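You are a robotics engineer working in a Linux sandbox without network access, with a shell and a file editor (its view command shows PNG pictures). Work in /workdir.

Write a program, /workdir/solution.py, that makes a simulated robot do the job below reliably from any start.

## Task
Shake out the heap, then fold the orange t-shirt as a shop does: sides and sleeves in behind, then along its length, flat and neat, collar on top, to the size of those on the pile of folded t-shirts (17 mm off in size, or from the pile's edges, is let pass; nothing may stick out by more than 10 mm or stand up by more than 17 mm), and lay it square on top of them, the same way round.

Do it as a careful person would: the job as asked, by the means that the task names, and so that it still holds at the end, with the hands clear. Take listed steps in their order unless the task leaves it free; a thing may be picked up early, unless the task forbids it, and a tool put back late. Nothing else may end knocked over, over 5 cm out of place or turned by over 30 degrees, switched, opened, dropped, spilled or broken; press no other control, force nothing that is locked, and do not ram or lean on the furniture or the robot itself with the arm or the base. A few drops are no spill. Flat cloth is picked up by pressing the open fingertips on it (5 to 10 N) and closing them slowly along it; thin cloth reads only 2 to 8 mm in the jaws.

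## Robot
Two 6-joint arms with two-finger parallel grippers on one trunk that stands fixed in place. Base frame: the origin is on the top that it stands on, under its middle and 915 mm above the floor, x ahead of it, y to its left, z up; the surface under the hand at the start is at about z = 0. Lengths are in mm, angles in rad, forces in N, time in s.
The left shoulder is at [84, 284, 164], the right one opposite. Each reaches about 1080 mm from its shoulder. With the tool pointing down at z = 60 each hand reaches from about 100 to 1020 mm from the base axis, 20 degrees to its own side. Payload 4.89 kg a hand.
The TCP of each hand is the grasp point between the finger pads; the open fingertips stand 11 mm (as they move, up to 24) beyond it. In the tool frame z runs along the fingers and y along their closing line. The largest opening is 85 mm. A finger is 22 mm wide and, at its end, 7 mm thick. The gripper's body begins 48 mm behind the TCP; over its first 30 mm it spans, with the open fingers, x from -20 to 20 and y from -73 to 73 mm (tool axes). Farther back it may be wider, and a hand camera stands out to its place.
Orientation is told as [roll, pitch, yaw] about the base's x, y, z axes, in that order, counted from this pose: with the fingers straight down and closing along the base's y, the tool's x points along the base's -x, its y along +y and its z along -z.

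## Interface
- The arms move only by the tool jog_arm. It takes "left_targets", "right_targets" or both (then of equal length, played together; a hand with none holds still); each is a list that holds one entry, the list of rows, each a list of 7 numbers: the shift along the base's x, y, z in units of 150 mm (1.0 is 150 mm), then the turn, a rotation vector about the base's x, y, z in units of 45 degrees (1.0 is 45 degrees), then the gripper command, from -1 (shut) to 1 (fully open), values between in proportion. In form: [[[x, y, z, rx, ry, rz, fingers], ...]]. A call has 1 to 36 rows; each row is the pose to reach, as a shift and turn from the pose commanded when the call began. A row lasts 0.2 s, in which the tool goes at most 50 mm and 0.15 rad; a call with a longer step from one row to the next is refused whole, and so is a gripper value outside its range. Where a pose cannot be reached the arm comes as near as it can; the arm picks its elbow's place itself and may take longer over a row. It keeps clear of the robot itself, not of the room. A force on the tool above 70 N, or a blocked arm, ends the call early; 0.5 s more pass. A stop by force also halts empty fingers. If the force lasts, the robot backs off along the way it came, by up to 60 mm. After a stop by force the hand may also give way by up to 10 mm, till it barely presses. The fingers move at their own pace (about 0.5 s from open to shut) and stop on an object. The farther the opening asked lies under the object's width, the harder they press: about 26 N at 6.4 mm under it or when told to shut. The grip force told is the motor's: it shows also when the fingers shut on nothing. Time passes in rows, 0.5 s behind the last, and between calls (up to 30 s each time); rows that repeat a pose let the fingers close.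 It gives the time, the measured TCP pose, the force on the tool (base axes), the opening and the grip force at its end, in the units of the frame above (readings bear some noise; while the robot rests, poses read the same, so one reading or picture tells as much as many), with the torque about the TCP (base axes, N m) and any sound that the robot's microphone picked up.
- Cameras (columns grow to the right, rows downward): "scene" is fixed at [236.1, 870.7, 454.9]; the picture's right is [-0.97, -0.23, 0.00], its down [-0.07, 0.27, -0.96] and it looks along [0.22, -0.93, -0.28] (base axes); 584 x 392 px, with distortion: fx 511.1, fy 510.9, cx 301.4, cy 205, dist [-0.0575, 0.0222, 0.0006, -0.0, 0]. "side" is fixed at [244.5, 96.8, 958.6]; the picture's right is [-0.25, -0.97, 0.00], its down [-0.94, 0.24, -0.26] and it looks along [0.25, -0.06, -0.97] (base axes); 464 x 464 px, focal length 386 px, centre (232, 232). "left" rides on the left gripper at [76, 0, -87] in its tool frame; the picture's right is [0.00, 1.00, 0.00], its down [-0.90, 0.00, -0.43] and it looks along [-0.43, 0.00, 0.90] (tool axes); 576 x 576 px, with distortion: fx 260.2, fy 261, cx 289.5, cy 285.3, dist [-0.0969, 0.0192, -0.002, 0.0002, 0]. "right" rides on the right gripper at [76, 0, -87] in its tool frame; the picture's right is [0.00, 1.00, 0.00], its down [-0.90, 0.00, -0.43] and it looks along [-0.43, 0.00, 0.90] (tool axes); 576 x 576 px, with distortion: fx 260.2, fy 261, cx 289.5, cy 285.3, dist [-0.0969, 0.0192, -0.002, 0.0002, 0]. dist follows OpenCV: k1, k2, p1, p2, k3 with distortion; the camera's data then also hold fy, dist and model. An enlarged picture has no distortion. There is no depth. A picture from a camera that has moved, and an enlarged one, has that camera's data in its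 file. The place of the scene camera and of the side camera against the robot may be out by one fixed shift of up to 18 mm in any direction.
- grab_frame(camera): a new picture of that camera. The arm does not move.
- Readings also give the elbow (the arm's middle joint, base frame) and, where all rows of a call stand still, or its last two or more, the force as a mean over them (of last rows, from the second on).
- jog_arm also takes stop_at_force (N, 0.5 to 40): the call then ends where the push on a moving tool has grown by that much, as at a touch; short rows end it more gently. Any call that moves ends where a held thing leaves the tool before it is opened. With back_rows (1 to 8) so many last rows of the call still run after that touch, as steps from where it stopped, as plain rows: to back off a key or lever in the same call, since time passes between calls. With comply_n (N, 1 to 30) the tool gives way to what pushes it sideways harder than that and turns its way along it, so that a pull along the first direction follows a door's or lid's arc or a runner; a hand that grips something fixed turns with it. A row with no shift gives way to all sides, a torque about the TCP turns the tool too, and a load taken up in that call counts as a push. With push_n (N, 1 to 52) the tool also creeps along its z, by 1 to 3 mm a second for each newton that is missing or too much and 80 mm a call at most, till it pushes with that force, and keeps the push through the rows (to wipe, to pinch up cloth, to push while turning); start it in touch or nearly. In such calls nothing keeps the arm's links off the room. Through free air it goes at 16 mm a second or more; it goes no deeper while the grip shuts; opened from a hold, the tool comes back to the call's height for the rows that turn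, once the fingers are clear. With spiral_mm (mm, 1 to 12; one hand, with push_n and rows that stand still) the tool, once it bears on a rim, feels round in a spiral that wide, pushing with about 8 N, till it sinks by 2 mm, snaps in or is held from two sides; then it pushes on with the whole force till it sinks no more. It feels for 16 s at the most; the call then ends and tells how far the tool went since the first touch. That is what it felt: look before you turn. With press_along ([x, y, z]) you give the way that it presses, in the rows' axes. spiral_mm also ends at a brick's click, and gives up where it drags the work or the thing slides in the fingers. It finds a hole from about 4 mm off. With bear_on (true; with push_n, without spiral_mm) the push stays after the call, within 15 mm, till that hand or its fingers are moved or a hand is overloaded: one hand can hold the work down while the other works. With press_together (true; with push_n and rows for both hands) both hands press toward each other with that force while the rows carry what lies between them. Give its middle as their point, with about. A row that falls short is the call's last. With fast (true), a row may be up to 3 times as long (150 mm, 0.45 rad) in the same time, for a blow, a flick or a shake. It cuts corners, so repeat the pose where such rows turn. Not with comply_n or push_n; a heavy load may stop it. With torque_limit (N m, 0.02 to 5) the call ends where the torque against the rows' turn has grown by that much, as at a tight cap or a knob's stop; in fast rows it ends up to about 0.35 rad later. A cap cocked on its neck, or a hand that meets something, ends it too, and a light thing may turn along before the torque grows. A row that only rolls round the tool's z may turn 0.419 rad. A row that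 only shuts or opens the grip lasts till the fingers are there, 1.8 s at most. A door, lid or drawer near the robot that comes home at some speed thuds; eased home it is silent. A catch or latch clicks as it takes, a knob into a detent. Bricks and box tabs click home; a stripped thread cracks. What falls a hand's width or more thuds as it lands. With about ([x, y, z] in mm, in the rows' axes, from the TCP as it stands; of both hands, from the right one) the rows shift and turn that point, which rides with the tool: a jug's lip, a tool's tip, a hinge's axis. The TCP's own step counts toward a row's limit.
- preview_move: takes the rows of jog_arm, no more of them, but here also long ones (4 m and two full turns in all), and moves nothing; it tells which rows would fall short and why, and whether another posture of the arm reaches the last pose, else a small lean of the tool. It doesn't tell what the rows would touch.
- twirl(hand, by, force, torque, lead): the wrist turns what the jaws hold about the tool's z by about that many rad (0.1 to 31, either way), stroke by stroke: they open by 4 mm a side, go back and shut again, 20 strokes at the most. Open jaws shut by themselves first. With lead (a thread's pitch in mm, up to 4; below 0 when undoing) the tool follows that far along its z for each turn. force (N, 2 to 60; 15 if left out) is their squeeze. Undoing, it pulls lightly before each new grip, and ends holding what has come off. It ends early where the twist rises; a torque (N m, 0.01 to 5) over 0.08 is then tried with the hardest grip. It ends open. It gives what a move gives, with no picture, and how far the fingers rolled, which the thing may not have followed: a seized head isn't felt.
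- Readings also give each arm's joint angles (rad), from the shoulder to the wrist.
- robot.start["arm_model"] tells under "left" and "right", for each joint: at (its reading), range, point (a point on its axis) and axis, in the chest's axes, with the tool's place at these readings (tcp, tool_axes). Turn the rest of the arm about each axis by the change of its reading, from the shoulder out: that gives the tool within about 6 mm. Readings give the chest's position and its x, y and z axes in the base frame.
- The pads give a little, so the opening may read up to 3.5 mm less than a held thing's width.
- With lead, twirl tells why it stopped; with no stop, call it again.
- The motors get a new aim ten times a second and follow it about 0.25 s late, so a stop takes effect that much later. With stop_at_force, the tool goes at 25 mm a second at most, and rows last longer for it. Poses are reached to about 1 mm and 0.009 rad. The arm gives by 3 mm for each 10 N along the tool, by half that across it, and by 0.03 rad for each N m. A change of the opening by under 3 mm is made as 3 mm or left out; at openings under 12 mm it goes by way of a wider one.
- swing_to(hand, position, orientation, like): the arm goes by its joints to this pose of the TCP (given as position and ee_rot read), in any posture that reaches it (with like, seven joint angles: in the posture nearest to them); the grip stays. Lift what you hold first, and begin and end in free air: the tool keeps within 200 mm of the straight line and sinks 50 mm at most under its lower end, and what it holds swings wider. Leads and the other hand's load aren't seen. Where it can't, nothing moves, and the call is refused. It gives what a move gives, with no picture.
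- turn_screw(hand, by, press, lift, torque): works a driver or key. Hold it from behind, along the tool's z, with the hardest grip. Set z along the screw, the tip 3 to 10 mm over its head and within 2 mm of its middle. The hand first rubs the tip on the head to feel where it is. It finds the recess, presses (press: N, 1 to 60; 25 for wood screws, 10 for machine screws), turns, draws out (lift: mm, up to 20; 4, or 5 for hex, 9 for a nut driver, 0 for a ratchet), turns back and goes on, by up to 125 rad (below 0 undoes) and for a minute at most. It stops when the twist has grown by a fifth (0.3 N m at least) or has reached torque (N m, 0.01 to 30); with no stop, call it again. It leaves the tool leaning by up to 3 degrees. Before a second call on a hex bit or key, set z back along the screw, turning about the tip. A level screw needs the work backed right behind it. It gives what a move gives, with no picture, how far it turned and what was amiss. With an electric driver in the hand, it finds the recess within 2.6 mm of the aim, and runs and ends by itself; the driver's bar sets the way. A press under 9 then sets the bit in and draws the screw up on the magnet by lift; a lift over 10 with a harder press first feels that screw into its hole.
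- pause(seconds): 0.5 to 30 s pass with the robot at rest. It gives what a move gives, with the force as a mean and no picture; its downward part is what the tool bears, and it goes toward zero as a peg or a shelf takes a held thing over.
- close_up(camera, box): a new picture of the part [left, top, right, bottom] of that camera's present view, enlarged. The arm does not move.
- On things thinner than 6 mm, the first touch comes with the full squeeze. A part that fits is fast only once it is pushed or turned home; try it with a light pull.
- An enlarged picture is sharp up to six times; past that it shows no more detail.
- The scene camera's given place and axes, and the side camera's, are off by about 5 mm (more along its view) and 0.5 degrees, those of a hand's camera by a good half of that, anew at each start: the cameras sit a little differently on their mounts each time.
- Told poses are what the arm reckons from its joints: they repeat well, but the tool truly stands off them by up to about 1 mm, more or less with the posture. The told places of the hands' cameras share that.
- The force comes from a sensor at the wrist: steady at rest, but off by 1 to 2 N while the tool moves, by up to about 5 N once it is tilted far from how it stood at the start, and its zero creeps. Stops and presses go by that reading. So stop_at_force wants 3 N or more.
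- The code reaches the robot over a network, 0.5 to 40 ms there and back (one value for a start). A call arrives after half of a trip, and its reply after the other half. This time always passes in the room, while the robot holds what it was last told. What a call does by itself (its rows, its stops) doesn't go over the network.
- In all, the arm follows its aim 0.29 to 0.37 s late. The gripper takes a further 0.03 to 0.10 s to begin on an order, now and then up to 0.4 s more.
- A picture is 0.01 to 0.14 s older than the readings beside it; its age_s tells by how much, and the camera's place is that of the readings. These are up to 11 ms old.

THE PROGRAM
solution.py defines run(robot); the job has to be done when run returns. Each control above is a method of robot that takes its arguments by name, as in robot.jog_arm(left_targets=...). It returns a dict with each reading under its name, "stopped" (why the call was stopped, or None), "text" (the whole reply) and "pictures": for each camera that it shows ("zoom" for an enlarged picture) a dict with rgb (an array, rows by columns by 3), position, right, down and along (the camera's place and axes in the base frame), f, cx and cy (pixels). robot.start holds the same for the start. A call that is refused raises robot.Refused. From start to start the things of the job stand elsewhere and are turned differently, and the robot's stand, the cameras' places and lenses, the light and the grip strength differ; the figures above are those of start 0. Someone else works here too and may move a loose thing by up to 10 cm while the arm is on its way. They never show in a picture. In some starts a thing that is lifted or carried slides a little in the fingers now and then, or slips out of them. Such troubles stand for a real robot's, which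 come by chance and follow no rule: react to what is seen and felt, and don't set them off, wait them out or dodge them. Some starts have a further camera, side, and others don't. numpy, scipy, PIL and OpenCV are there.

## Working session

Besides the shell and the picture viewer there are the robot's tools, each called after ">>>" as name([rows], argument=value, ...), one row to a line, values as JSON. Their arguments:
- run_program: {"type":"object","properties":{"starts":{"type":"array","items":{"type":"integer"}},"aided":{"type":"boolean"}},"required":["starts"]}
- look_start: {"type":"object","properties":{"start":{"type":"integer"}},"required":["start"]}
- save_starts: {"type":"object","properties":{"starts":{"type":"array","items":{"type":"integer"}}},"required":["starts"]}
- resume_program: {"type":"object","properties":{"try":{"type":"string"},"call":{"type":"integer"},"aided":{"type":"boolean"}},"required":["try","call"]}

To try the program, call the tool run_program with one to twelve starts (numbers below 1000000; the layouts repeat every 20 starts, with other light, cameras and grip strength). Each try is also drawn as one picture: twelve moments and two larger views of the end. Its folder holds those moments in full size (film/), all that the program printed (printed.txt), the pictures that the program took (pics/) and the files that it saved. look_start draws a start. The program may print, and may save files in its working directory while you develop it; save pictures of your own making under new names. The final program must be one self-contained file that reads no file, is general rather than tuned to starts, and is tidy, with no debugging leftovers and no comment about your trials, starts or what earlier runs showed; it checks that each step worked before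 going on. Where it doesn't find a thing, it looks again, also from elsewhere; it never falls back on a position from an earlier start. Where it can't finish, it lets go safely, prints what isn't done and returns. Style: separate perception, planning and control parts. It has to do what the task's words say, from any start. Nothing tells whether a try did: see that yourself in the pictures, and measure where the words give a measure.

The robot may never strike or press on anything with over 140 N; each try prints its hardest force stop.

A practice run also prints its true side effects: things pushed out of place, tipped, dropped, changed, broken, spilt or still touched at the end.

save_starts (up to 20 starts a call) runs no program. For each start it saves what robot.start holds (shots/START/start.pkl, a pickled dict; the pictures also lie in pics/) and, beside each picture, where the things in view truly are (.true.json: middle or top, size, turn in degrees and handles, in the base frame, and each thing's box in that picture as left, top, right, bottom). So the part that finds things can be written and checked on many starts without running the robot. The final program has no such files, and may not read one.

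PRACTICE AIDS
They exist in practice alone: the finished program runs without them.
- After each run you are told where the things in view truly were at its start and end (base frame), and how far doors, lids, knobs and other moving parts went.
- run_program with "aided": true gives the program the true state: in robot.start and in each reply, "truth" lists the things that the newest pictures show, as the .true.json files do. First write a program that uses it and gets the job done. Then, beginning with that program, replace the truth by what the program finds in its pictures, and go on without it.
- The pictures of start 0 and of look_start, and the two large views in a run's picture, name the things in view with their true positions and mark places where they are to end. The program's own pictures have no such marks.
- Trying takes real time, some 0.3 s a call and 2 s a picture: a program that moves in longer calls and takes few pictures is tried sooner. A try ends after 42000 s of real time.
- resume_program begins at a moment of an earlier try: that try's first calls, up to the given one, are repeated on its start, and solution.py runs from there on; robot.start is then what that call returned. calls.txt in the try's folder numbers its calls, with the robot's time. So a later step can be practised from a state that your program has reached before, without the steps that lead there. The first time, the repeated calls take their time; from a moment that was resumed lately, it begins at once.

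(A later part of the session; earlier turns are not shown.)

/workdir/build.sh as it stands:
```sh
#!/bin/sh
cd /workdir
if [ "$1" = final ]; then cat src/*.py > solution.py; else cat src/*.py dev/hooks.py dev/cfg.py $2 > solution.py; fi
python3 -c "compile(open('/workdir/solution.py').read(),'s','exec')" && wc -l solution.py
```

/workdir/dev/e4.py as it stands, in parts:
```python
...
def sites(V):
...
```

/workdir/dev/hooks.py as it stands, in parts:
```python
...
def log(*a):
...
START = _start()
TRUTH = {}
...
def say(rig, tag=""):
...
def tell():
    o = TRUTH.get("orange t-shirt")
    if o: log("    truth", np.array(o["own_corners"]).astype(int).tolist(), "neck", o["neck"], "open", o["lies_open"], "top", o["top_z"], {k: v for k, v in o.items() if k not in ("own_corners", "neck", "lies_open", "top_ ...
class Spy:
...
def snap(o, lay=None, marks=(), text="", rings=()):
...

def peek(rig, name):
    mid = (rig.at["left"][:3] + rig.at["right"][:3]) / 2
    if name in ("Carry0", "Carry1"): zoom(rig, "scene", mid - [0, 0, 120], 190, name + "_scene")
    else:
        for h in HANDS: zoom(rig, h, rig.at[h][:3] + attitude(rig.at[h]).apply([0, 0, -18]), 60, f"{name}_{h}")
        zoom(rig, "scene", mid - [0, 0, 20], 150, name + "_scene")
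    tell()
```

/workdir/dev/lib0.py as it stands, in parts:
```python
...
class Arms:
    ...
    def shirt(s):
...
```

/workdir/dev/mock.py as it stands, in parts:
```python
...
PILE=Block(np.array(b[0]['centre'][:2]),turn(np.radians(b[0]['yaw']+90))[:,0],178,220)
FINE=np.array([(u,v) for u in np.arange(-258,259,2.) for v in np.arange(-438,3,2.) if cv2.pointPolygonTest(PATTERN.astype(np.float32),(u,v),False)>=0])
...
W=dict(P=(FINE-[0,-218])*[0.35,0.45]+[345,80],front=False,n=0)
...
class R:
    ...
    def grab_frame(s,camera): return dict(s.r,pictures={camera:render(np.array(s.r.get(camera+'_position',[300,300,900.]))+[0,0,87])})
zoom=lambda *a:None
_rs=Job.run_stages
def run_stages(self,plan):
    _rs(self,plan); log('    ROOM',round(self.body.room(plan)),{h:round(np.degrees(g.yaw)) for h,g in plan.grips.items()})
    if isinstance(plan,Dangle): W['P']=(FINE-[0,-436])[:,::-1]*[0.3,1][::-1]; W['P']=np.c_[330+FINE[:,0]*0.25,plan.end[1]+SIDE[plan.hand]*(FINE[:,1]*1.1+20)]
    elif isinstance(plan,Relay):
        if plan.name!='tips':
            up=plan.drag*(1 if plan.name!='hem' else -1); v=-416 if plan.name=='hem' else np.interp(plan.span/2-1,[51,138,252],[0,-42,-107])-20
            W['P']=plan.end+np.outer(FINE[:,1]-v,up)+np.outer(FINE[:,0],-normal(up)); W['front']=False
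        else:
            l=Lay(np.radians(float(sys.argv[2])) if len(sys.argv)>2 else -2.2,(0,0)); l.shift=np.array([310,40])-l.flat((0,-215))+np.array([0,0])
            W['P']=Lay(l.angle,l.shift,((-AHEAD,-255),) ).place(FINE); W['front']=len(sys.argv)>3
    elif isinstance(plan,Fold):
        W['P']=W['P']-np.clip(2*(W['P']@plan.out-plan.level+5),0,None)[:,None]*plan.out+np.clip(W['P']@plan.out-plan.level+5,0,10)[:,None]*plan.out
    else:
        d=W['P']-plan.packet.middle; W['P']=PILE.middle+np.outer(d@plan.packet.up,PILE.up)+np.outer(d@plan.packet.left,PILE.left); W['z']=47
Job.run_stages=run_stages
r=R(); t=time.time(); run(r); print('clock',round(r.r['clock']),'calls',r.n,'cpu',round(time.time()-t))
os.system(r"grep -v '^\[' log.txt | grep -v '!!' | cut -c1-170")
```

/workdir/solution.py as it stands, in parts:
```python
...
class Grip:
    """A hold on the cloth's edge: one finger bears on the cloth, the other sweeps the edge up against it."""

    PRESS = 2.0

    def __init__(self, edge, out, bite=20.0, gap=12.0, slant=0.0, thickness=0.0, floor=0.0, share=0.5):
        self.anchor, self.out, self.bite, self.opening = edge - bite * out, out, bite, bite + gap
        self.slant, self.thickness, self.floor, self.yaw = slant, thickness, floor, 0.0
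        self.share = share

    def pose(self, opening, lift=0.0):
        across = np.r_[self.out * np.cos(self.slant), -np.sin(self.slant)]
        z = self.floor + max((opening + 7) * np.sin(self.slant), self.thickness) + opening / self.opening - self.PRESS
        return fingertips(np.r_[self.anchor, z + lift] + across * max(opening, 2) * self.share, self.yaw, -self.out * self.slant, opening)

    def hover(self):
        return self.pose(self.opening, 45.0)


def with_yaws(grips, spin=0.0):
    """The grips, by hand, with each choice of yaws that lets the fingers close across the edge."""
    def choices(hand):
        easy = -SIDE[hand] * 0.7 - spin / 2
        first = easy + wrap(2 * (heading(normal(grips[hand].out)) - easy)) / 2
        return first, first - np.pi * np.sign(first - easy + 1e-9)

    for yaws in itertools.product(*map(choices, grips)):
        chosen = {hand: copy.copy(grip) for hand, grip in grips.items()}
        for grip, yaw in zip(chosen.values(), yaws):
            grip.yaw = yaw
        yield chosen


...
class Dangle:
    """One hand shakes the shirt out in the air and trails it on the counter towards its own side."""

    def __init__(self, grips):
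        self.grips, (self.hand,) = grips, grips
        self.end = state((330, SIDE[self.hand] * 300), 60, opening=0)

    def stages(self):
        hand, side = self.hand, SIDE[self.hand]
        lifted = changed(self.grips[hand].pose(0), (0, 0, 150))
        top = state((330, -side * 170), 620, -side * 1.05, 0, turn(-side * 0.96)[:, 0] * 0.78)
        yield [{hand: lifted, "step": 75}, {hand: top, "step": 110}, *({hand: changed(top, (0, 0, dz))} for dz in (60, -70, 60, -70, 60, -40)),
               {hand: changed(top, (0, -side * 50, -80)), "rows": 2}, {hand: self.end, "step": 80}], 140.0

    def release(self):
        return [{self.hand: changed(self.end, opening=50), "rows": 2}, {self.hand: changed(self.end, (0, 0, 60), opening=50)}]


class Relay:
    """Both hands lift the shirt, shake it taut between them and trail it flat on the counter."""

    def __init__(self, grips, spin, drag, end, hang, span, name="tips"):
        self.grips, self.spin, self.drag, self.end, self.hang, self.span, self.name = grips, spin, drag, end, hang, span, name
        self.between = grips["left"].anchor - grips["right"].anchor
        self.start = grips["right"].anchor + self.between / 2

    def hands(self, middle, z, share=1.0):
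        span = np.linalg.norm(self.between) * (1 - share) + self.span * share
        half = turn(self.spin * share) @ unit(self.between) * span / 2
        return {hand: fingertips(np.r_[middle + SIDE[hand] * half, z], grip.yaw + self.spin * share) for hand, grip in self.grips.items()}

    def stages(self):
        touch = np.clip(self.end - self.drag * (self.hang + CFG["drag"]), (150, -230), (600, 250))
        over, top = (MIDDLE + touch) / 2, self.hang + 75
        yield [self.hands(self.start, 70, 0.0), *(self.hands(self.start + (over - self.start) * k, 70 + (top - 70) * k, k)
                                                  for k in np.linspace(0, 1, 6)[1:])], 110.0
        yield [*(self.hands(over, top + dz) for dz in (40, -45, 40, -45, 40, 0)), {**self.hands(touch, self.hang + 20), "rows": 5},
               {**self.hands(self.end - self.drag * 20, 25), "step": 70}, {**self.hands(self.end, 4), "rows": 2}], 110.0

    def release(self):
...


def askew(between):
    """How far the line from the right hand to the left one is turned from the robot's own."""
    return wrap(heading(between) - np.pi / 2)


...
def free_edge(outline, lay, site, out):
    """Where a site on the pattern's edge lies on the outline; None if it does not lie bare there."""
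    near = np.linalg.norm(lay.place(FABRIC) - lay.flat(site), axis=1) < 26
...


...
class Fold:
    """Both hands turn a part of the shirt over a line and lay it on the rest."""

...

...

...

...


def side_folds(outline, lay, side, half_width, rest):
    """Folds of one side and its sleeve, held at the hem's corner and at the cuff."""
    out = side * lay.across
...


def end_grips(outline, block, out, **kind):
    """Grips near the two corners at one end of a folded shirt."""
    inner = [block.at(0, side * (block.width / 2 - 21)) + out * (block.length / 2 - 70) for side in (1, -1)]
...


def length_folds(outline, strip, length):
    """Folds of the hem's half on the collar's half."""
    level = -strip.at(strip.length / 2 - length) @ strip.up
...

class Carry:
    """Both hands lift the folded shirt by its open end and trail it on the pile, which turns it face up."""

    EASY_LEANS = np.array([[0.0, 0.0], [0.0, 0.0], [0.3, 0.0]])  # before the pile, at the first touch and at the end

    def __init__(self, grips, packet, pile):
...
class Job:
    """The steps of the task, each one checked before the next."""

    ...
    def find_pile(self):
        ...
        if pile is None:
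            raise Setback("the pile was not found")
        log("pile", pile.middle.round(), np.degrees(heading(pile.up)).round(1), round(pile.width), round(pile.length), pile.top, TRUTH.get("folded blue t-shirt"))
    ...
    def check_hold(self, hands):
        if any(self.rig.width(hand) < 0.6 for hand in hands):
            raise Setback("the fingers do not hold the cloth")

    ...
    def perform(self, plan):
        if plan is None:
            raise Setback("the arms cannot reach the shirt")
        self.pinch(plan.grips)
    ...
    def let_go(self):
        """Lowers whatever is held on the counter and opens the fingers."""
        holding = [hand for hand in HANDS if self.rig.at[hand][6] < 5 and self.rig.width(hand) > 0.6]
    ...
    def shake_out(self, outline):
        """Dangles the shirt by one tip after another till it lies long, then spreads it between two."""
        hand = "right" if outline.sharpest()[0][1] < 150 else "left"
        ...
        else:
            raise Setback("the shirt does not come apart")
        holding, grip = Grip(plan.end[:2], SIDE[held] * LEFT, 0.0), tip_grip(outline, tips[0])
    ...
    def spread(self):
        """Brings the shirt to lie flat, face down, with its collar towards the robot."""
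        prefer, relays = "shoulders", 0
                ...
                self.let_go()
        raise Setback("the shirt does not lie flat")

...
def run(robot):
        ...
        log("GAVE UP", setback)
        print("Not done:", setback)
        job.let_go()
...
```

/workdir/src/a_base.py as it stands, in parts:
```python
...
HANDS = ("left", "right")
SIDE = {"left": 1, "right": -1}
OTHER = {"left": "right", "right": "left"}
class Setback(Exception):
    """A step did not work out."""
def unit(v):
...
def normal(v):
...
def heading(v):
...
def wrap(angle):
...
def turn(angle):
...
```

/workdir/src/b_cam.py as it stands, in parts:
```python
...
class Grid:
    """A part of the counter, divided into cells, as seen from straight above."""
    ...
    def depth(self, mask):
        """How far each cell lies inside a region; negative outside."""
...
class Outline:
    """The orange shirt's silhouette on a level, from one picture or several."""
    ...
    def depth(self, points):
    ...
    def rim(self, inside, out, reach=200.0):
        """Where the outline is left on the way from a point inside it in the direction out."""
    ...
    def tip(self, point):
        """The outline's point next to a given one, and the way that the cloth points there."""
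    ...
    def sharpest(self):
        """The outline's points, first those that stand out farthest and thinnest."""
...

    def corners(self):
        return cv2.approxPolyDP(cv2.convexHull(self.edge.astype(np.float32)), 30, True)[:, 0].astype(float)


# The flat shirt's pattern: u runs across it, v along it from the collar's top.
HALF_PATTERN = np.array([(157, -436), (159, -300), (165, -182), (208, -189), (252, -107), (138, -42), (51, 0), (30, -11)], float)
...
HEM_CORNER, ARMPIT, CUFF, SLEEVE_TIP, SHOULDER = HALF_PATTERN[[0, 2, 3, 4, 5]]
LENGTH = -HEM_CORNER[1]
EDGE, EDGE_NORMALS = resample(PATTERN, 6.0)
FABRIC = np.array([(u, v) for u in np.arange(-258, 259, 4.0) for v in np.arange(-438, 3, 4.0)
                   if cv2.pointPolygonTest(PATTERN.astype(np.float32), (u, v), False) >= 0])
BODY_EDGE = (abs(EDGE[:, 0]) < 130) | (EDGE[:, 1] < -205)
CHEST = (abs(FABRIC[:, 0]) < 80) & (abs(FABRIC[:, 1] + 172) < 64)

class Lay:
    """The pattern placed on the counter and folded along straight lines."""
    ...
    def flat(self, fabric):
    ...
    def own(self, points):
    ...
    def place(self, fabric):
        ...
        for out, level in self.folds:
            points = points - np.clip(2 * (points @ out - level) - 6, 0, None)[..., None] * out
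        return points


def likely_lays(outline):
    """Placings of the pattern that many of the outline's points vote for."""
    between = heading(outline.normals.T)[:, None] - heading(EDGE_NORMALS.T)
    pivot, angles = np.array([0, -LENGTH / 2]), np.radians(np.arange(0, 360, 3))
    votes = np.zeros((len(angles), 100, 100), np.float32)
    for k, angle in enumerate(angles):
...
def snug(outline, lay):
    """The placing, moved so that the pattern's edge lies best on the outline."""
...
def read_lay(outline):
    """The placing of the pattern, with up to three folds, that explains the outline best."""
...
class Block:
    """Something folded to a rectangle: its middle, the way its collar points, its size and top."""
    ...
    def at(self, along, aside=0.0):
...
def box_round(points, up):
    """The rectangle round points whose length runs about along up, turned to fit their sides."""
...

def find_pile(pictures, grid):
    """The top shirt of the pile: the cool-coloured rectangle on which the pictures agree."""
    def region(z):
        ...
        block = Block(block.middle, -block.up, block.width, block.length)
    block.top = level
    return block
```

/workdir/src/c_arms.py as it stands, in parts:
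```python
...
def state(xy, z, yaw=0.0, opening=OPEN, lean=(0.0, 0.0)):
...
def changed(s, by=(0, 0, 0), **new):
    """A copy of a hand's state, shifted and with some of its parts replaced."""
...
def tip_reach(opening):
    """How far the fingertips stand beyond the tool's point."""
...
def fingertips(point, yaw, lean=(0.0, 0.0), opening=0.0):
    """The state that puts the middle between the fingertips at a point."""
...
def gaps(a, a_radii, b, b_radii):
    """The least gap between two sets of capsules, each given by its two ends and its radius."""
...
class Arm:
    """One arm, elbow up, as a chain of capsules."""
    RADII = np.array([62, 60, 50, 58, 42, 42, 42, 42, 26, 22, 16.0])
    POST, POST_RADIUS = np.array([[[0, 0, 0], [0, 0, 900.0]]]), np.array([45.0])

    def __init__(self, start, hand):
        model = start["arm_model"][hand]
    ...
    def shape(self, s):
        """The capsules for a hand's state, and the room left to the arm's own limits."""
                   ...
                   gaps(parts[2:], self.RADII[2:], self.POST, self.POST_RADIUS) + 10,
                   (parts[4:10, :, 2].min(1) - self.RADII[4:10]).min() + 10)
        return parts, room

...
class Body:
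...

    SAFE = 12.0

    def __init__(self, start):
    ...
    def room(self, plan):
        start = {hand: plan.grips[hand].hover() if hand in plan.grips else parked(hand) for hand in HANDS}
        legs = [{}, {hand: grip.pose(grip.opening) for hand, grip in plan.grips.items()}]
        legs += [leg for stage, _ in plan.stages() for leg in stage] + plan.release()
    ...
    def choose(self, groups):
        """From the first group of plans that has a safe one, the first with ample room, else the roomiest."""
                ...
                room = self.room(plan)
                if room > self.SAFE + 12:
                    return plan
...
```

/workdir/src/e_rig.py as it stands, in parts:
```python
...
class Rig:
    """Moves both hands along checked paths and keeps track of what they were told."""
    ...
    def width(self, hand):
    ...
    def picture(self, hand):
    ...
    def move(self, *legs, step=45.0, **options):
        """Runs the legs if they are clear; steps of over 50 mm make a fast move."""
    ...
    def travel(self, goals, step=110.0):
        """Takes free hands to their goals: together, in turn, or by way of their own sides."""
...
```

```bash
cd /workdir && cp -r src src_010
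python3 - <<'E'
import re
p='/workdir/src/c_arms.py'; s=open(p).read()
s=s.replace('''    POST, POST_RADIUS = np.array([[[0, 0, 0], [0, 0, 900.0]]]), np.array([45.0])
''','''    POST, POST_RADIUS = np.array([[[0, 0, 0], [0, 0, 900.0]]]), np.array([45.0])
    FAR, LOW = 680.0, 90.0  # the hand does not go both that far ahead and that low: other things stand there
''')
s=s.replace('''                   (parts[4:10, :, 2].min(1) - self.RADII[4:10]).min() + 10)
''','''                   (parts[4:10, :, 2].min(1) - self.RADII[4:10]).min() + 10,
                   (np.maximum(self.FAR - parts[7:, :, 0], parts[7:, :, 2] - self.LOW) - self.RADII[7:, None]).min())
''')
open(p,'w').write(s)
p='/workdir/src/b_cam.py'; s=open(p).read()
s=s.replace('''    block.top = level
    return block
''','''    return Block(block.at(COLLAR_POINTS / 2), block.up, block.width + 2 * ROUNDING, block.length + COLLAR_POINTS + ROUNDING, level)
''')
s=s.replace('''def find_pile(pictures, grid):
''','''COLLAR_POINTS, ROUNDING = 8.0, 4.0  # what a folded shirt's top face lacks of its whole size


def find_pile(pictures, grid):
''')
s=s.replace('''            points = points - np.clip(2 * (points @ out - level) - 6, 0, None)[..., None] * out
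        return points
''','''            points = points - np.clip(2 * (points @ out - level) - 6, 0, None)[..., None] * out
        return points

    def layered(self, site, radius):
        """Whether a site of the pattern is folded away, or other parts are folded over or under it."""
        near = np.linalg.norm(self.place(FABRIC) - self.flat(site), axis=1) < radius
        strangers = np.count_nonzero(near & (np.linalg.norm(FABRIC - site, axis=1) > radius + 20))
        return strangers > 14 or np.linalg.norm(self.place(site) - self.flat(site)) > 10
''')
s=s.replace('''CHEST = (abs(FABRIC[:, 0]) < 80) & (abs(FABRIC[:, 1] + 172) < 64)''','''PRINT = np.array([0.0, -172.0])
CHEST = (abs(FABRIC - PRINT) < [80, 64]).all(1)''')
s=s.replace('''
    def corners(self):
        return cv2.approxPolyDP(cv2.convexHull(self.edge.astype(np.float32)), 30, True)[:, 0].astype(float)
''','')
open(p,'w').write(s)
E
cat > src/d_plan.py <<'E'
MIDDLE = np.array([370.0, 45.0])  # of the free counter between the arms
AHEAD, LEFT = np.eye(2)


def parked(hand):
    return state((380, SIDE[hand] * 430), 430)


def viewpoint(hand):
    return state(MIDDLE + [20, SIDE[hand] * 190], 470)


class Grip:
    """A hold on the cloth's edge: one finger bears on the cloth, the other sweeps the edge up against it."""

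    PRESS = 2.0

    def __init__(self, edge, out, bite=20.0, gap=12.0, slant=0.06, thickness=1.0, floor=0.0):
        self.anchor, self.out, self.bite, self.opening = edge - bite * out, out, bite, bite + gap
        self.slant, self.thickness, self.floor, self.yaw = slant, thickness, floor, 0.0
        self.lean = -out * slant

    def pose(self, share, lift=0.0):
        """The hand's state with that share of the opening left."""
        opening = share * self.opening
        press = self.PRESS * np.interp(share, (0, 0.25), (0, 1))
        z = self.floor + max((opening + 3) * np.sin(self.slant), self.thickness) - press
        across = np.r_[self.out * np.cos(self.slant), -np.sin(self.slant)]
        return fingertips(np.r_[self.anchor, z + lift] + across * max(opening, 2) / 2, self.yaw, self.lean, opening)

    def hover(self):
        return self.pose(1.0, 45.0)


def with_yaws(grips, spin=0.0):
    """The grips, by hand, with each choice of yaws that lets the fingers close across the edge."""
    def choices(hand):
        easy = -SIDE[hand] * 0.7 - spin / 2
        first = easy + wrap(2 * (heading(normal(grips[hand].out)) - easy)) / 2
        return first, first - np.pi * np.sign(first - easy + 1e-9)

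    for yaws in itertools.product(*map(choices, grips)):
        chosen = {hand: copy.copy(grip) for hand, grip in grips.items()}
        for grip, yaw in zip(chosen.values(), yaws):
            grip.yaw = yaw
        yield chosen


NUDGE = 0.0


def let_fall(ends, onward=1.0):
    """Legs that open the fingers so that the held edge falls flat. ends: hand -> point, way, yaw, lean, bite."""
    def leg(extra, lift):
        return {hand: fingertips(point + np.r_[way * (bite / 2 + 4 + extra) * onward, lift], yaw, lean, bite + 12)
                for hand, (point, way, yaw, lean, bite) in ends.items()}

    return [{**leg(0, 3), "rows": 3}, {**leg(NUDGE, 12), "rows": 2}, leg(NUDGE, 55)]


class Dangle:
    """One hand shakes the shirt out in the air and trails it on the counter towards its own side."""

    def __init__(self, grips):
        self.grips, (self.hand,) = grips, grips
        self.end = state((330, SIDE[self.hand] * 300), 60, opening=0)

    def stages(self):
        hand, side = self.hand, SIDE[self.hand]
        lifted = changed(self.grips[hand].pose(0), (0, 0, 150))
        top = state((330, -side * 170), 620, -side * 1.05, 0, turn(-side * 0.96)[:, 0] * 0.78)
        yield [{hand: lifted, "step": 75}, {hand: top, "step": 110}, *({hand: changed(top, (0, 0, dz))} for dz in (60, -70, 60, -70, 60, -40)),
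               {hand: changed(top, (0, -side * 50, -80)), "rows": 2}, {hand: self.end, "step": 80}], 140.0

    def release(self):
        return [{self.hand: changed(self.end, opening=50), "rows": 2}, {self.hand: changed(self.end, (0, 0, 60), opening=50)}]


class Relay:
    """Both hands lift the shirt, shake it taut between them and trail it flat on the counter.

    A short stroke the other way first turns drooping sleeves and corners to the side that ends on top.
    """

    STROKE, REST = 220.0, 8.0

    def __init__(self, grips, spin, drag, end, hang, span, slide=25.0, stroke=True):
        self.grips, self.spin, self.drag, self.end, self.hang, self.span = grips, spin, drag, end, hang, span
        self.between = grips["left"].anchor - grips["right"].anchor
        self.start = grips["right"].anchor + self.between / 2
        self.touch = np.clip(end - drag * (hang + slide), (150, -300), (600, 270))
        self.stroke = self.STROKE * stroke

    def hands(self, middle, z, share=1.0):
        span = np.linalg.norm(self.between) * (1 - share) + self.span * share
        half = turn(self.spin * share) @ unit(self.between) * span / 2
        return {hand: fingertips(np.r_[middle + SIDE[hand] * half, z], grip.yaw + self.spin * share) for hand, grip in self.grips.items()}

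    def stages(self):
        over, top = self.touch + self.drag * 200, self.hang + 75
        yield [self.hands(self.start, 70, 0.0), *(self.hands(self.start + (over - self.start) * k, 70 + (top - 70) * k, k)
                                                  for k in np.linspace(0, 1, 6)[1:])], 110.0
        legs = [self.hands(over, top + dz) for dz in (40, -45, 40, -45, 40, 0)]
        if self.stroke:
            legs += [{**self.hands(over, self.hang + 20), "rows": 3}, {**self.hands(self.touch, self.hang - self.stroke), "step": 70}]
        yield legs + [{**self.hands(self.touch, self.hang + 20), "rows": 5}, {"rows": 2},
                      {**self.hands(self.end - self.drag * 20, 28), "step": 70}, {**self.hands(self.end, self.REST), "rows": 2}], 110.0

    def release(self):
        ends = {}
        for hand, s in self.hands(self.end, 0).items():
            grip = self.grips[hand]
            way = turn(self.spin) @ grip.out
            ends[hand] = np.r_[s[:2], self.REST], way * (-1 if way @ self.drag < -0.7 else 1), s[3], (0, 0), min(grip.bite, 20)
        return let_fall(ends)


def askew(between):
    """How far the line from the right hand to the left one is turned from the robot's own."""
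    return wrap(heading(between) - np.pi / 2)


def tip_grip(outline, point):
    return Grip(*outline.tip(point), bite=30.0, gap=16.0)


def first_relays(grips, held):
    """Relays by two far tips of the shirt; held is the grip, by hand, that is already made."""
    both = {**grips, **held}
    between = both["left"].anchor - both["right"].anchor
    for x in (-90, -70, -50):
        yield [Relay({**both, **chosen}, -askew(between), -AHEAD, MIDDLE + [x, -35], 320.0, np.linalg.norm(between) + 20, stroke=False)
               for chosen in with_yaws(grips, -askew(between))]


def free_edge(outline, lay, site, out):
    """Where a site on the pattern's edge lies on the outline; None if it does not lie bare there."""
    edge = outline.rim(lay.flat(site) - 25 * out, out)
    stretch = lay.flat(EDGE[np.linalg.norm(EDGE - site, axis=1) < 30])
    if lay.layered(site, 26) or np.linalg.norm(edge - lay.flat(site)) > 14 or np.mean(abs(outline.depth(stretch))) > 8:
        return None
    return edge


def relays(outline, lay, sites, layouts):
    """Relays by two sites on the hem or on the shoulders. A layout is the collar's heading, the middle and whether to turn over."""
    sign = 1 if sites[0][1] > -LENGTH / 2 else -1
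    edges = [free_edge(outline, lay, site, sign * lay.up) for site in sites]
    if any(edge is None for edge in edges):
        return
    from_middle = sign * (np.mean(sites, 0)[1] + LENGTH / 2) - 20
    span = np.linalg.norm(sites[0] - sites[1]) + 2
    for angle, middle, over in layouts:
        spin, drag = wrap(angle - heading(lay.up) + np.pi * over), sign * turn(angle)[:, 0]
        for slide, order in itertools.product((25.0,) if sign < 0 else (90.0, 40.0), (edges, edges[::-1])):
            first = askew(order[0] - order[1])
            if max(abs(first), abs(first + spin)) < 2.2:
                yield [Relay(grips, spin, drag, middle + drag * from_middle, LENGTH / 2 + from_middle, span, slide)
                       for grips in with_yaws({hand: Grip(edge, sign * lay.up) for hand, edge in zip(HANDS, order)}, spin)]


def flattening_relays(outline, lay):
    """Relays that bring the shirt nearer to lying flat and face down with its collar towards the robot, best first."""
    crosswise = [(angle, MIDDLE - [10, 50], over) for angle in (1.3, -1.3) for over in (False, True)]
    face_known = not lay.layered(PRINT, 30)
    hem = [(HEM_CORNER - [15, 0]) * [side, 1] for side in (1, -1)]
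    yield from relays(outline, lay, hem, [(np.pi, MIDDLE, outline.shows_front)] * face_known + crosswise)
    for places in ((125, -125), (125, -90), (90, -125), (90, -90), (125, -70), (70, -125)):
        shoulders = [np.array([u, np.interp(abs(u), *HALF_PATTERN[[6, 5, 4]].T)]) for u in places]
        yield from relays(outline, lay, shoulders, crosswise)


class Fold:
    """Both hands turn a part of the shirt over a line and lay it on the rest."""

    def __init__(self, grips, out, level, rest, rise):
        self.grips, self.out, self.level, self.rest, self.rise = grips, out, level, rest, rise

    def point(self, grip, angle):
        radius = grip.anchor @ self.out - self.level
        return np.r_[grip.anchor - self.out * radius * (1 - np.cos(angle)), self.rise * radius * np.sin(angle) + self.rest * angle / np.pi]

    def hands(self, angle):
        return {hand: fingertips(self.point(grip, angle), grip.yaw, grip.lean * np.cos(angle)) for hand, grip in self.grips.items()}

    def stages(self):
        yield [self.hands(angle) for angle in np.linspace(0, np.pi, 11)[1:]], 45.0

    def release(self):
        return let_fall({hand: (self.point(grip, np.pi), -self.out, grip.yaw, -grip.lean, grip.bite) for hand, grip in self.grips.items()})


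SIDE_LOSS, LENGTH_LOSS = 5.0, 5.0  # a fold's outer edge ends this far short of where the cloth is mirrored
SIDE_REST, LENGTH_REST = 14.0, 22.0


def side_folds(outline, lay, side, half_width):
    """Folds of one side and its sleeve, held at the hem's corner and at the cuff."""
    out = side * lay.across
    edges = [outline.rim(lay.flat((side * 110, v)), out) for v in (HEM_CORNER[1] + 15, SLEEVE_TIP[1] - 12)]
    yield [Fold(grips, out, lay.shift @ out + half_width + SIDE_LOSS, SIDE_REST, 0.8) for order in (edges, edges[::-1])
           for grips in with_yaws({hand: Grip(edge, out) for hand, edge in zip(HANDS, order)})]


def end_grips(outline, block, out, **kind):
    """Grips near the two corners at one end of a folded shirt."""
    inner = [block.at(0, side * (block.width / 2 - 21)) + out * (block.length / 2 - 70) for side in (1, -1)]
    return {hand: Grip(outline.rim(point, out), out, **kind) for hand, point in zip(HANDS, sorted(inner, key=lambda p: -p[1]))}


def length_folds(outline, strip, length):
    """Folds of the hem's half on the collar's half."""
    level = -strip.at(strip.length / 2 - length) @ strip.up
    grips = end_grips(outline, strip, -strip.up, bite=24.0, gap=14.0, slant=0.12, thickness=3.0)
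    yield [Fold(chosen, -strip.up, level + LENGTH_LOSS, LENGTH_REST, 0.7) for chosen in with_yaws(grips)]


class Carry:
    """Both hands lift the folded shirt by its open end and trail it on the pile, which turns it face up.

    Its phase is -3 where it first hangs, -2 beside the pile, -1 over it, 0 at the first touch and 1 when it lies.
    """

    PHASES = (-3, -2, -1, 0, 0.5, 1)
    EASY_LEANS = (0.0, 0.0, -0.3, -0.75, -0.3, 0.3)  # towards the pile's collar
    BITE, SLANT, TOUCH, BULGE, BEND, REST, SAG = 35.0, 0.22, 6.0, 0.3, 12.0, 20.0, 16.0

    def __init__(self, grips, packet, pile, body):
        self.grips, self.packet, self.pile = grips, packet, pile
        self.spin = wrap(heading(pile.up) - heading(-packet.up))
        self.hang = np.mean([(grip.anchor - packet.middle) @ packet.up for grip in grips.values()]) + packet.length / 2
        self.aside = {hand: (grip.anchor - packet.middle) @ -packet.left for hand, grip in grips.items()}
        self.foot = pile.at(self.TOUCH - packet.length / 2)
        self.places = np.array([packet.at(-packet.length / 2), pile.middle + [30, -170], pile.at(5), self.foot])
        self.leans = np.array([self.fit_leans(body, phase, easy) for phase, easy in zip(self.PHASES, self.EASY_LEANS)])

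    def turned(self, phase):
        return self.spin * np.interp(phase, (-3, -1), (0, 1))

    def point(self, phase, aside):
        """A point on the line between the hands, as if they did not lean."""
        across = turn(self.turned(phase)) @ -self.packet.left * aside
        if phase <= 0:
            place = [np.interp(phase, self.PHASES[:4], part) for part in self.places.T]
            return np.r_[place + across, self.pile.top + self.hang + np.interp(phase, (-0.3, 0), (25, 0))]
        onward, up = (1 - self.BULGE) * np.array([phase, 1 - phase]) + self.BULGE * np.sin(np.array([phase, 1 - phase]) * np.pi / 2)
        return np.r_[self.foot + across + self.pile.up * onward * (self.hang - self.TOUCH - self.BEND),
                     self.pile.top + self.REST + up * (self.hang - self.REST)]

    def hand(self, hand, phase, lean):
        point = self.point(phase, self.aside[hand])
        point[:2] -= self.pile.up * self.SAG * np.sin(lean[0]) * np.interp(phase, (0, 1), (1, 0))
        return fingertips(point, self.grips[hand].yaw + self.turned(phase), turn(heading(self.pile.up)) @ lean)

    def hands(self, phase):
        return {hand: self.hand(hand, phase, np.array([np.interp(phase, self.PHASES, part) for part in self.leans[:, k].T]))
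                for k, hand in enumerate(HANDS)}

    def fit_leans(self, body, phase, easy):
        """Leans the hands as little as keeps the arms clear of each other and of the hanging shirt."""
        edges = np.array([(self.point(phase, aside), self.point(min(phase, 0), aside) - [0, 0, self.hang])
                          for aside in (self.packet.width / 2, -self.packet.width / 2)])
        options = {hand: [] for hand in HANDS}
        for hand, x, y in itertools.product(HANDS, easy + np.arange(-4 * (phase < 1), 3) * 0.15, np.arange(-2, 5) * 0.15):
            parts, room = body.arms[hand].shape(self.hand(hand, phase, np.array([x, y])))
            brush = min(gaps(parts[:3], Arm.RADII[:3], edges, np.full(2, 15.0)), 0)
            options[hand].append(((x - easy) ** 2 + 3 * y ** 2 + max(body.AMPLE + 4 - room, 0) ** 2 / 50 + brush ** 2 / 300, (x, y), parts))
        best, least = None, np.inf
        for left, right in sorted(itertools.product(*options.values()), key=lambda pair: pair[0][0] + pair[1][0]):
            if left[0] + right[0] > least:
                break
            cost = left[0] + right[0] + max(body.AMPLE + 9 - gaps(left[2], Arm.RADII, right[2], Arm.RADII), 0) ** 2 / 50
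            if cost < least:
                best, least = (left[1], right[1]), cost
        return best

    def rising(self, share):
        def pose(grip):
            angle = share * np.pi / 2
            point = np.r_[grip.anchor - grip.out * self.hang * (1 - np.cos(angle)), 6 + self.hang * np.sin(angle) * (0.75 + 0.25 * share)]
            return fingertips(point, grip.yaw, grip.lean * (1 - share))

        return {hand: pose(grip) for hand, grip in self.grips.items()}

    def stages(self):
        yield [*map(self.rising, np.linspace(0, 1, 6)[1:]), self.hands(-3)], 40.0
        yield [*map(self.hands, np.arange(-2.5, -0.9, 0.5)), *({**self.hands(phase), "step": 20} for phase in (-0.6, -0.3, -0.15))], 40.0
        yield [self.hands(phase) for phase in np.linspace(0, 1, 9)], 30.0

    def release(self):
        return let_fall({hand: (self.point(1, self.aside[hand]) + [0, 0, 4], self.pile.up, s[3], s[4:6], self.BITE)
                         for hand, s in self.hands(1).items()}, 0.35)


def carries(outline, packet, pile, body):
    grips = end_grips(outline, packet, packet.up, bite=Carry.BITE, gap=14.0, slant=Carry.SLANT, thickness=5.0)
    yield (Carry(chosen, packet, pile, body) for chosen in with_yaws(grips))


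E
python3 - <<'E'
p='/workdir/src/c_arms.py'; s=open(p).read()
s=s.replace("    SAFE = 12.0\n","    SAFE, AMPLE = 12.0, 24.0\n").replace("if room > self.SAFE + 12:","if room > self.AMPLE:").replace("grip.pose(grip.opening) for","grip.pose(1.0) for")
open(p,'w').write(s)
E
cat > src/f_job.py <<'E'
COUNTER, BESIDE = Grid((60, 644), (-400, 400)), Grid((60, 560), (280, 800))


class Job:
    """The steps of the task, each one checked before the next."""

    def __init__(self, robot):
        self.rig = Rig(robot)
        self.body = self.rig.body

    def look(self, z=3.0):
        self.rig.travel({hand: viewpoint(hand) for hand in HANDS})
        return Outline([self.rig.picture(hand) for hand in HANDS], COUNTER, z)

    def pile_views(self):
        pictures = []
        for place in ((400, 420), (380, 620)):
            self.rig.travel({"left": state(place, 380), "right": viewpoint("right")})
            pictures.append(self.rig.picture("left"))
        return pictures

    def find_pile(self):
        pile = find_pile(self.pile_views(), BESIDE)
        if pile is None:
            raise Setback("the pile was not found")
        return pile

    def feel_top(self, pile):
        """The pile's height, felt with a fingertip."""
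        above = fingertips(np.r_[pile.at(65, 55), pile.top + 30], 0.0, opening=15.0)
        self.rig.travel({"left": above})
        touched = self.rig.move({"left": changed(above, (0, 0, -45))}, step=5.0, stop_at_force=3.0)
        top = self.rig.at["left"][2] - tip_reach(15) + 1 if touched else pile.top + 10
        self.rig.move({"left": above})
        return top

    def plan(self, groups):
        plan = self.body.choose(groups)
        if plan is None:
            raise Setback("the arms cannot reach the shirt")
        return plan

    def pinch(self, grips, others=()):
        self.rig.travel({**dict(others), **{hand: grip.hover() for hand, grip in grips.items()}})
        self.rig.move({hand: grip.pose(1.0, 12) for hand, grip in grips.items()},
                      {"rows": 2, **{hand: grip.pose(1.0) for hand, grip in grips.items()}},
                      *({hand: grip.pose(share) for hand, grip in grips.items()} for share in (0.75, 0.5, 0.25, 0, 0)))
        self.check_hold(grips)

    def check_hold(self, hands):
        if any(self.rig.width(hand) < 0.6 for hand in hands):
            raise Setback("the fingers do not hold the cloth")

    def run_stage(self, plan, legs, step):
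        self.rig.move(*legs, step=step)
        self.check_hold(plan.grips)

    def finish(self, plan):
        for stage in plan.stages():
            self.run_stage(plan, *stage)
        self.rig.move(*plan.release())

    def perform(self, plan):
        self.pinch(plan.grips)
        self.finish(plan)

    def let_go(self):
        """Lowers whatever is held on the counter and opens the fingers."""
        holding = [hand for hand in HANDS if self.rig.at[hand][6] < 5 and self.rig.width(hand) > 0.6]
        if holding and max(self.rig.at[hand][2] for hand in holding) > 90:
            spots = {hand: state(MIDDLE + [-30, SIDE[hand] * 130 * (len(holding) - 1)], 60, opening=0) for hand in holding}
            self.rig.travel({**{hand: parked(hand) for hand in HANDS}, **spots}, 80.0)
        self.rig.move({"rows": 3, **{hand: changed(s, (0, 0, 10), opening=50) for hand, s in self.rig.at.items()}})

    def shake_out(self, outline):
        """Dangles the shirt by one tip after another till it lies long, then spreads it between two."""
        hand = "right" if outline.sharpest()[0][1] < 150 else "left"
        tips = outline.sharpest()[:40:4]
        for enough in (420, 380, 380, 300):
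            plan = self.plan(map(Dangle, with_yaws({hand: tip_grip(outline, tip)})) for tip in tips)
            self.pinch(plan.grips, {OTHER[hand]: parked(OTHER[hand])})
            self.run_stage(plan, *next(plan.stages()))
            held, hand = hand, OTHER[hand]
            self.rig.travel({hand: viewpoint(hand)})
            outline = Outline([self.rig.picture(hand)], COUNTER)
            reach = np.linalg.norm(outline.edge - plan.end[:2], axis=1)
            tips = outline.edge[np.argsort(-reach)[:24:4]]
            if reach.max() > enough:
                relay = self.plan(first_relays({hand: tip_grip(outline, tips[0])}, {held: Grip(plan.end[:2], SIDE[held] * LEFT, 0.0)}))
                self.pinch({hand: relay.grips[hand]})
                return self.finish(relay)
            self.rig.move(*plan.release())
        raise Setback("the shirt does not come apart")

    def spread(self):
        """Brings the shirt to lie flat, face down, with its collar towards the robot."""
        misses = 0
        for _ in range(10):
            outline = self.look()
            lay, plan = read_lay(outline) if outline.area > 45000 else None, None
            if lay is not None and lay.matched > 550:
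                off = abs(outline.depth(lay.flat(EDGE)))
                if not outline.shows_front and lay.up @ AHEAD < -0.96 and np.linalg.norm(lay.flat((0, -LENGTH / 2)) - MIDDLE) < 35:
                    if off[BODY_EDGE].max() < 10 + 2 * misses and off.max() < 25 + 45 * misses:
                        return outline, lay
                    misses += 1
                plan = self.body.choose(flattening_relays(outline, lay))
            try:
                if plan is None:
                    self.shake_out(outline)
                else:
                    self.perform(plan)
            except Setback:
                self.let_go()
        raise Setback("the shirt does not lie flat")

    def fold_sides(self, outline, lay, width):
        half_width = width / 2
        for side in (1, -1):
            self.perform(self.plan(side_folds(outline, lay, side, half_width)))
            outline = self.look(6.0)
            lay = snug(outline, lay)
            reached = [side * lay.own(outline.rim(lay.flat((0, v)), side * lay.across))[0] for v in np.arange(-415, -50, 35)]
            half_width = width - np.median(reached)
        return outline, box_round(outline.points, lay.up)

    def fold_length(self, outline, strip, length):
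        self.perform(self.plan(length_folds(outline, strip, length)))
        outline = self.look(10.0)
        return outline, box_round(outline.points, strip.up)

    def place(self, outline, packet, pile):
        self.perform(self.plan(carries(outline, packet, pile, self.body)))
        outline = Outline(self.pile_views(), BESIDE, pile.top + 10)
        return outline, box_round(outline.points, pile.up)

    def do(self):
        pile = self.find_pile()
        top = self.feel_top(pile)
        outline, strip = self.fold_sides(*self.spread(), pile.width)
        outline, packet = self.fold_length(outline, strip, pile.length)
        pile = self.find_pile()
        pile.top = top
        self.place(outline, packet, pile)


def run(robot):
    job = Job(robot)
    try:
        job.do()
    except Setback as setback:
        print("Not done:", setback)
        job.let_go()
E
python3 - <<'E'
p='/workdir/dev/hooks.py'; s=open(p).read()
s=s[:s.index("def peek(")]
s=s.replace('''"top", o["top_z"], {k: v for k, v in o.items() if k not in ("own_corners", "neck", "lies_open", "top_z", "name", "centre", "box")})''','''"top", o["top_z"], "hull", np.array(o["corners"]).astype(int).tolist())''')
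s+='''
def wrap_fn(owner, name, before=None, after=None):
    old = owner[name] if isinstance(owner, dict) else getattr(owner, name)
    def new(*a, **k):
        if before: before(*a, **k)
        r = old(*a, **k)
        if after: after(r, *a, **k)
        return r
    if isinstance(owner, dict): owner[name] = new
    else: setattr(owner, name, new)
LAST = dict(o=None, lay=None, text="", stage=0)
def _outline(r, o, *a, **k): LAST.update(o=o, lay=None, text="")
wrap_fn(Outline, "__init__", after=_outline)
def _lay(lay, o, *a):
    off = abs(o.depth(lay.flat(EDGE)))
    LAST.update(lay=lay, text=f"m{lay.matched:.0f} b{off[BODY_EDGE].max():.0f} s{off[~BODY_EDGE].max():.0f} f{o.shows_front:d}")
wrap_fn(globals(), "read_lay", after=_lay)
def _side(o, lay, side, half):
    LAST.update(lay=lay, text=LAST["text"] + f" side {side} {half:.0f}")
    log("    sides", *[[round(sd * lay.own(o.rim(lay.flat((0, v)), sd * lay.across))[0]) for v in np.arange(-415, -50, 70)] for sd in (1, -1)])
wrap_fn(globals(), "side_folds", before=_side)
def _widths(o, b): return [round(float((o.rim(b.at(a * b.length), b.left) - o.rim(b.at(a * b.length), -b.left)) @ b.left)) for a in np.linspace(-0.45, 0.35, 6)]
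def _strip(o, b, length): LAST.update(text=f"strip {b.width:.0f} x {b.length:.0f} ->{length:.0f}", rings=[b]); log("    widths", _widths(o, b))
wrap_fn(globals(), "length_folds", before=_strip)
def _packet(r, job, *a):
    o, b = r; log("    widths", _widths(o, b)); snap(o, None, [], f"packet {b.width:.0f} x {b.length:.0f}", [b])
    zoom(job.rig, "left", [*b.middle, 5], 150, "packet"); zoom(job.rig, "scene", [*b.middle, 15], 150, "packet_scene"); LAST["o"] = None
wrap_fn(Job, "fold_length", after=_packet)
wrap_fn(Job, "fold_sides", after=lambda r, job, *a: zoom(job.rig, "left", [*r[1].middle, 5], 240, "strip"))
def _chosen(plan, body, groups):
    if plan is None: log("    no plan"); return
    LAST.update(stage=0); t = type(plan).__name__
    if isinstance(plan, Relay): t = f"h{plan.hang:.0f} {np.degrees(plan.spin):.0f} {plan.drag.round().astype(int)}"
    if isinstance(plan, Carry): log("    leans", np.degrees(plan.leans).round().astype(int).reshape(-1, 4).tolist(), "hang", round(plan.hang))
    log("    room", round(body.room(plan)), {h: round(np.degrees(g.yaw)) for h, g in plan.grips.items()})
    if LAST["o"] is not None: snap(LAST["o"], LAST["lay"], [g.anchor for g in plan.grips.values()], LAST["text"] + " " + t, LAST.pop("rings", ()))
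wrap_fn(Body, "choose", after=_chosen)
wrap_fn(Setback, "__init__", before=lambda s, *a: log("SETBACK", *a))
def _hold(job, hands): say(job.rig, "hold")
wrap_fn(Job, "check_hold", before=_hold)
def _stage(r, job, plan, *a):
    LAST["stage"] += 1; rig = job.rig
    if isinstance(plan, Carry):
        k = LAST["stage"]; mid = (rig.at["left"][:3] + rig.at["right"][:3]) / 2
        if k == 1: zoom(rig, "scene", mid - [0, 0, 120], 190, "hang_scene")
        for h in HANDS: cv2.imwrite(f"carry{k}_{h}.png", rig.picture(h)["rgb"][:, :, ::-1])
        tell()
wrap_fn(Job, "run_stage", after=_stage)
def _pile(p, job):
    log("pile", p.middle.round(), np.degrees(heading(p.up)).round(1), round(p.width), round(p.length), p.top, piles())
def piles(): return [(o["centre"], o["yaw"] + 90, o["tilt"]) for k, o in TRUTH.items() if k.startswith("folded")]
wrap_fn(Job, "find_pile", after=_pile)
def _laid(r, job, o0, packet, pile):
    o, laid = r; off = laid.middle - pile.middle
    snap(o, None, [], f"{laid.width:.0f} x {laid.length:.0f} off {off @ pile.up:.0f} {off @ pile.left:.0f} {np.degrees(heading(laid.up) - heading(pile.up)):.0f}", [laid, pile])
    log("    piles", piles())
    zoom(job.rig, "left", [*pile.middle, 45], 150, "laid")
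    job.rig.travel({"left": state((420, 250), 300, -np.pi / 2, lean=(0, 0.5))}); zoom(job.rig, "left", [*pile.middle, 45], 150, "laid_side")
    zoom(job.rig, "scene", [*pile.middle, 45], 150, "laid_scene")
wrap_fn(Job, "place", after=_laid)
_run = run
def run(robot):
    try: _run(Spy(robot))
    except Exception:
        import traceback
        log(traceback.format_exc()); print("error")
'''
open(p,'w').write(s)
E
cat > dev/cfg.py <<'E'
_L = [0, 2, 4, 7, 9, 15, 5, 10, 11, 16, 6, 13]
_K = _L.index(START) if START in _L else START % 12
NUDGE = (0.0, 16.0)[_K % 2]
Carry.BULGE = (0.0, 0.4)[_K // 2 % 2]
Carry.SLANT = (0.22, 0.28, 0.16)[_K // 4]
log(NUDGE, Carry.BULGE, Carry.SLANT)
E
./build.sh; sed -n 38,57p dev/mock.py | head -3 >/dev/null
python3 - <<'E'
p='/workdir/dev/mock.py'; s=open(p).read()
i=s.index("zoom=lambda"); j=s.index("r=R()")
s=s[:i]+'''zoom=lambda *a:None
def effect(r,self,plan,*a):
    if LAST['stage']!=len(list(plan.stages())): return
    if isinstance(plan,Dangle): W['P']=np.c_[330+FINE[:,0]*0.25,plan.end[1]+SIDE[plan.hand]*(FINE[:,1]*1.1+20)]
    elif isinstance(plan,Relay):
        if plan.stroke or plan.hang!=320:
            hem=plan.hang>410; up=plan.drag*(-1 if hem else 1); v=-416 if hem else plan.hang-436
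            over=(turn(plan.spin)@plan.grips['left'].out)@plan.drag<0
            W['P']=plan.end+np.outer(FINE[:,1]-v,up)+np.outer(FINE[:,0],-normal(up)); W['front']=bool(W['front'])!=bool(over)
        else:
            l=Lay(np.radians(float(sys.argv[2])) if len(sys.argv)>2 else -2.2,(0,0)); l.shift=np.array([310,40])-l.flat((0,-215))+np.array([0,0])
            W['P']=Lay(l.angle,l.shift,((-AHEAD,-255),) ).place(FINE); W['front']=len(sys.argv)>3
    elif isinstance(plan,Fold):
        W['P']=W['P']-np.clip(2*(W['P']@plan.out-plan.level+5),0,None)[:,None]*plan.out+np.clip(W['P']@plan.out-plan.level+5,0,10)[:,None]*plan.out
    else:
        d=W['P']-plan.packet.middle; W['P']=PILE.middle+np.outer(d@plan.packet.up,PILE.up)+np.outer(d@plan.packet.left,PILE.left); W['z']=47
wrap_fn(Job,'run_stage',after=effect)
'''+s[j:]
open(p,'w').write(s)
E
python3 dev/mock.py 6 -40; python3 dev/mock.py 16 180 front
```

```text
1145 solution.py
0.0 0.4 0.16
pile [274. 503.] -0.9 186 236 32.0 []
    room 57 {'right': -41}
  v1 s6 v1  Dangle
    room 31 {'left': 39, 'right': 0}
  v2 s6 v2  h320 -2 [-1  0]
    room 28 {'left': -40, 'right': -40}
  v3 s6 v3 m882 b189 s80 f0 h380 25 [0 1]
    room 28 {'left': -15, 'right': -15}
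  v4 s6 v4 m1656 b2 s2 f0 h380 -0 [0 1]
    room 28 {'left': -15, 'right': -15}
  v5 s6 v5 m1656 b2 s2 f0 h380 -0 [0 1]
    room 28 {'left': -15, 'right': -15}
  v6 s6 v6 m1656 b2 s2 f0 h380 -0 [0 1]
    room 28 {'left': -15, 'right': -15}
  v7 s6 v7 m1656 b2 s2 f0 h380 -0 [0 1]
    room 28 {'left': -15, 'right': -15}
  v8 s6 v8 m1656 b2 s2 f0 h380 -0 [0 1]
    room 28 {'left': -15, 'right': -15}
  v9 s6 v9 m1656 b2 s2 f0 h380 -0 [0 1]
    room 28 {'left': -15, 'right': -15}
  v10 s6 v10 m1656 b2 s2 f0 h380 -0 [0 1]
    room 28 {'left': -15, 'right': -15}
  v11 s6 v11 m1656 b2 s2 f0 h380 -0 [0 1]
SETBACK the shirt does not lie flat
Not done: the shirt does not lie flat
clock 171 calls 70 cpu 18
16.0 0.0 0.16
pile [278. 533.] 21.4 186 235 32.0 []
    room 57 {'right': -41}
  v1 s16 v1  Dangle
    room 24 {'left': 39, 'right': 0}
  v2 s16 v2  h320 -2 [-1  0]
    no plan
    room 53 {'right': -33}
  v3 s16 v3 m954 b104 s189 f1 Dangle
    room 24 {'left': 39, 'right': 0}
  v4 s16 v4  h320 -2 [-1  0]
    no plan
    room 53 {'right': -33}
  v5 s16 v5 m954 b104 s189 f1 Dangle
    room 24 {'left': 39, 'right': 0}
  v6 s16 v6  h320 -2 [-1  0]
    no plan
    room 53 {'right': -33}
  v7 s16 v7 m954 b104 s189 f1 Dangle
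    room 24 {'left': 39, 'right': 0}
  v8 s16 v8  h320 -2 [-1  0]
    no plan
    room 53 {'right': -33}
  v9 s16 v9 m954 b104 s189 f1 Dangle
    room 24 {'left': 39, 'right': 0}
  v10 s16 v10  h320 -2 [-1  0]
    no plan
    room 53 {'right': -33}
  v11 s16 v11 m954 b104 s189 f1 Dangle
    room 24 {'left': 39, 'right': 0}
  v12 s16 v12  h320 -2 [-1  0]
    no plan
    room 53 {'right': -33}
  v13 s16 v13 m954 b104 s189 f1 Dangle
    room 24 {'left': 39, 'right': 0}
  v14 s16 v14  h320 -2 [-1  0]
    no plan
    room 53 {'right': -33}
  v15 s16 v15 m954 b104 s189 f1 Dangle
    room 24 {'left': 39, 'right': 0}
  v16 s16 v16  h320 -2 [-1  0]
    no plan
    room 53 {'right': -33}
  v17 s16 v17 m954 b104 s189 f1 Dangle
    room 24 {'left': 39, 'right': 0}
  v18 s16 v18  h320 -2 [-1  0]
    no plan
    room 53 {'right': -33}
  v19 s16 v19 m954 b104 s189 f1 Dangle
    room 24 {'left': 39, 'right': 0}
  v20 s16 v20  h320 -2 [-1  0]
SETBACK the shirt does not lie flat
Not done: the shirt does not lie flat
clock 242 calls 106 cpu 12
```

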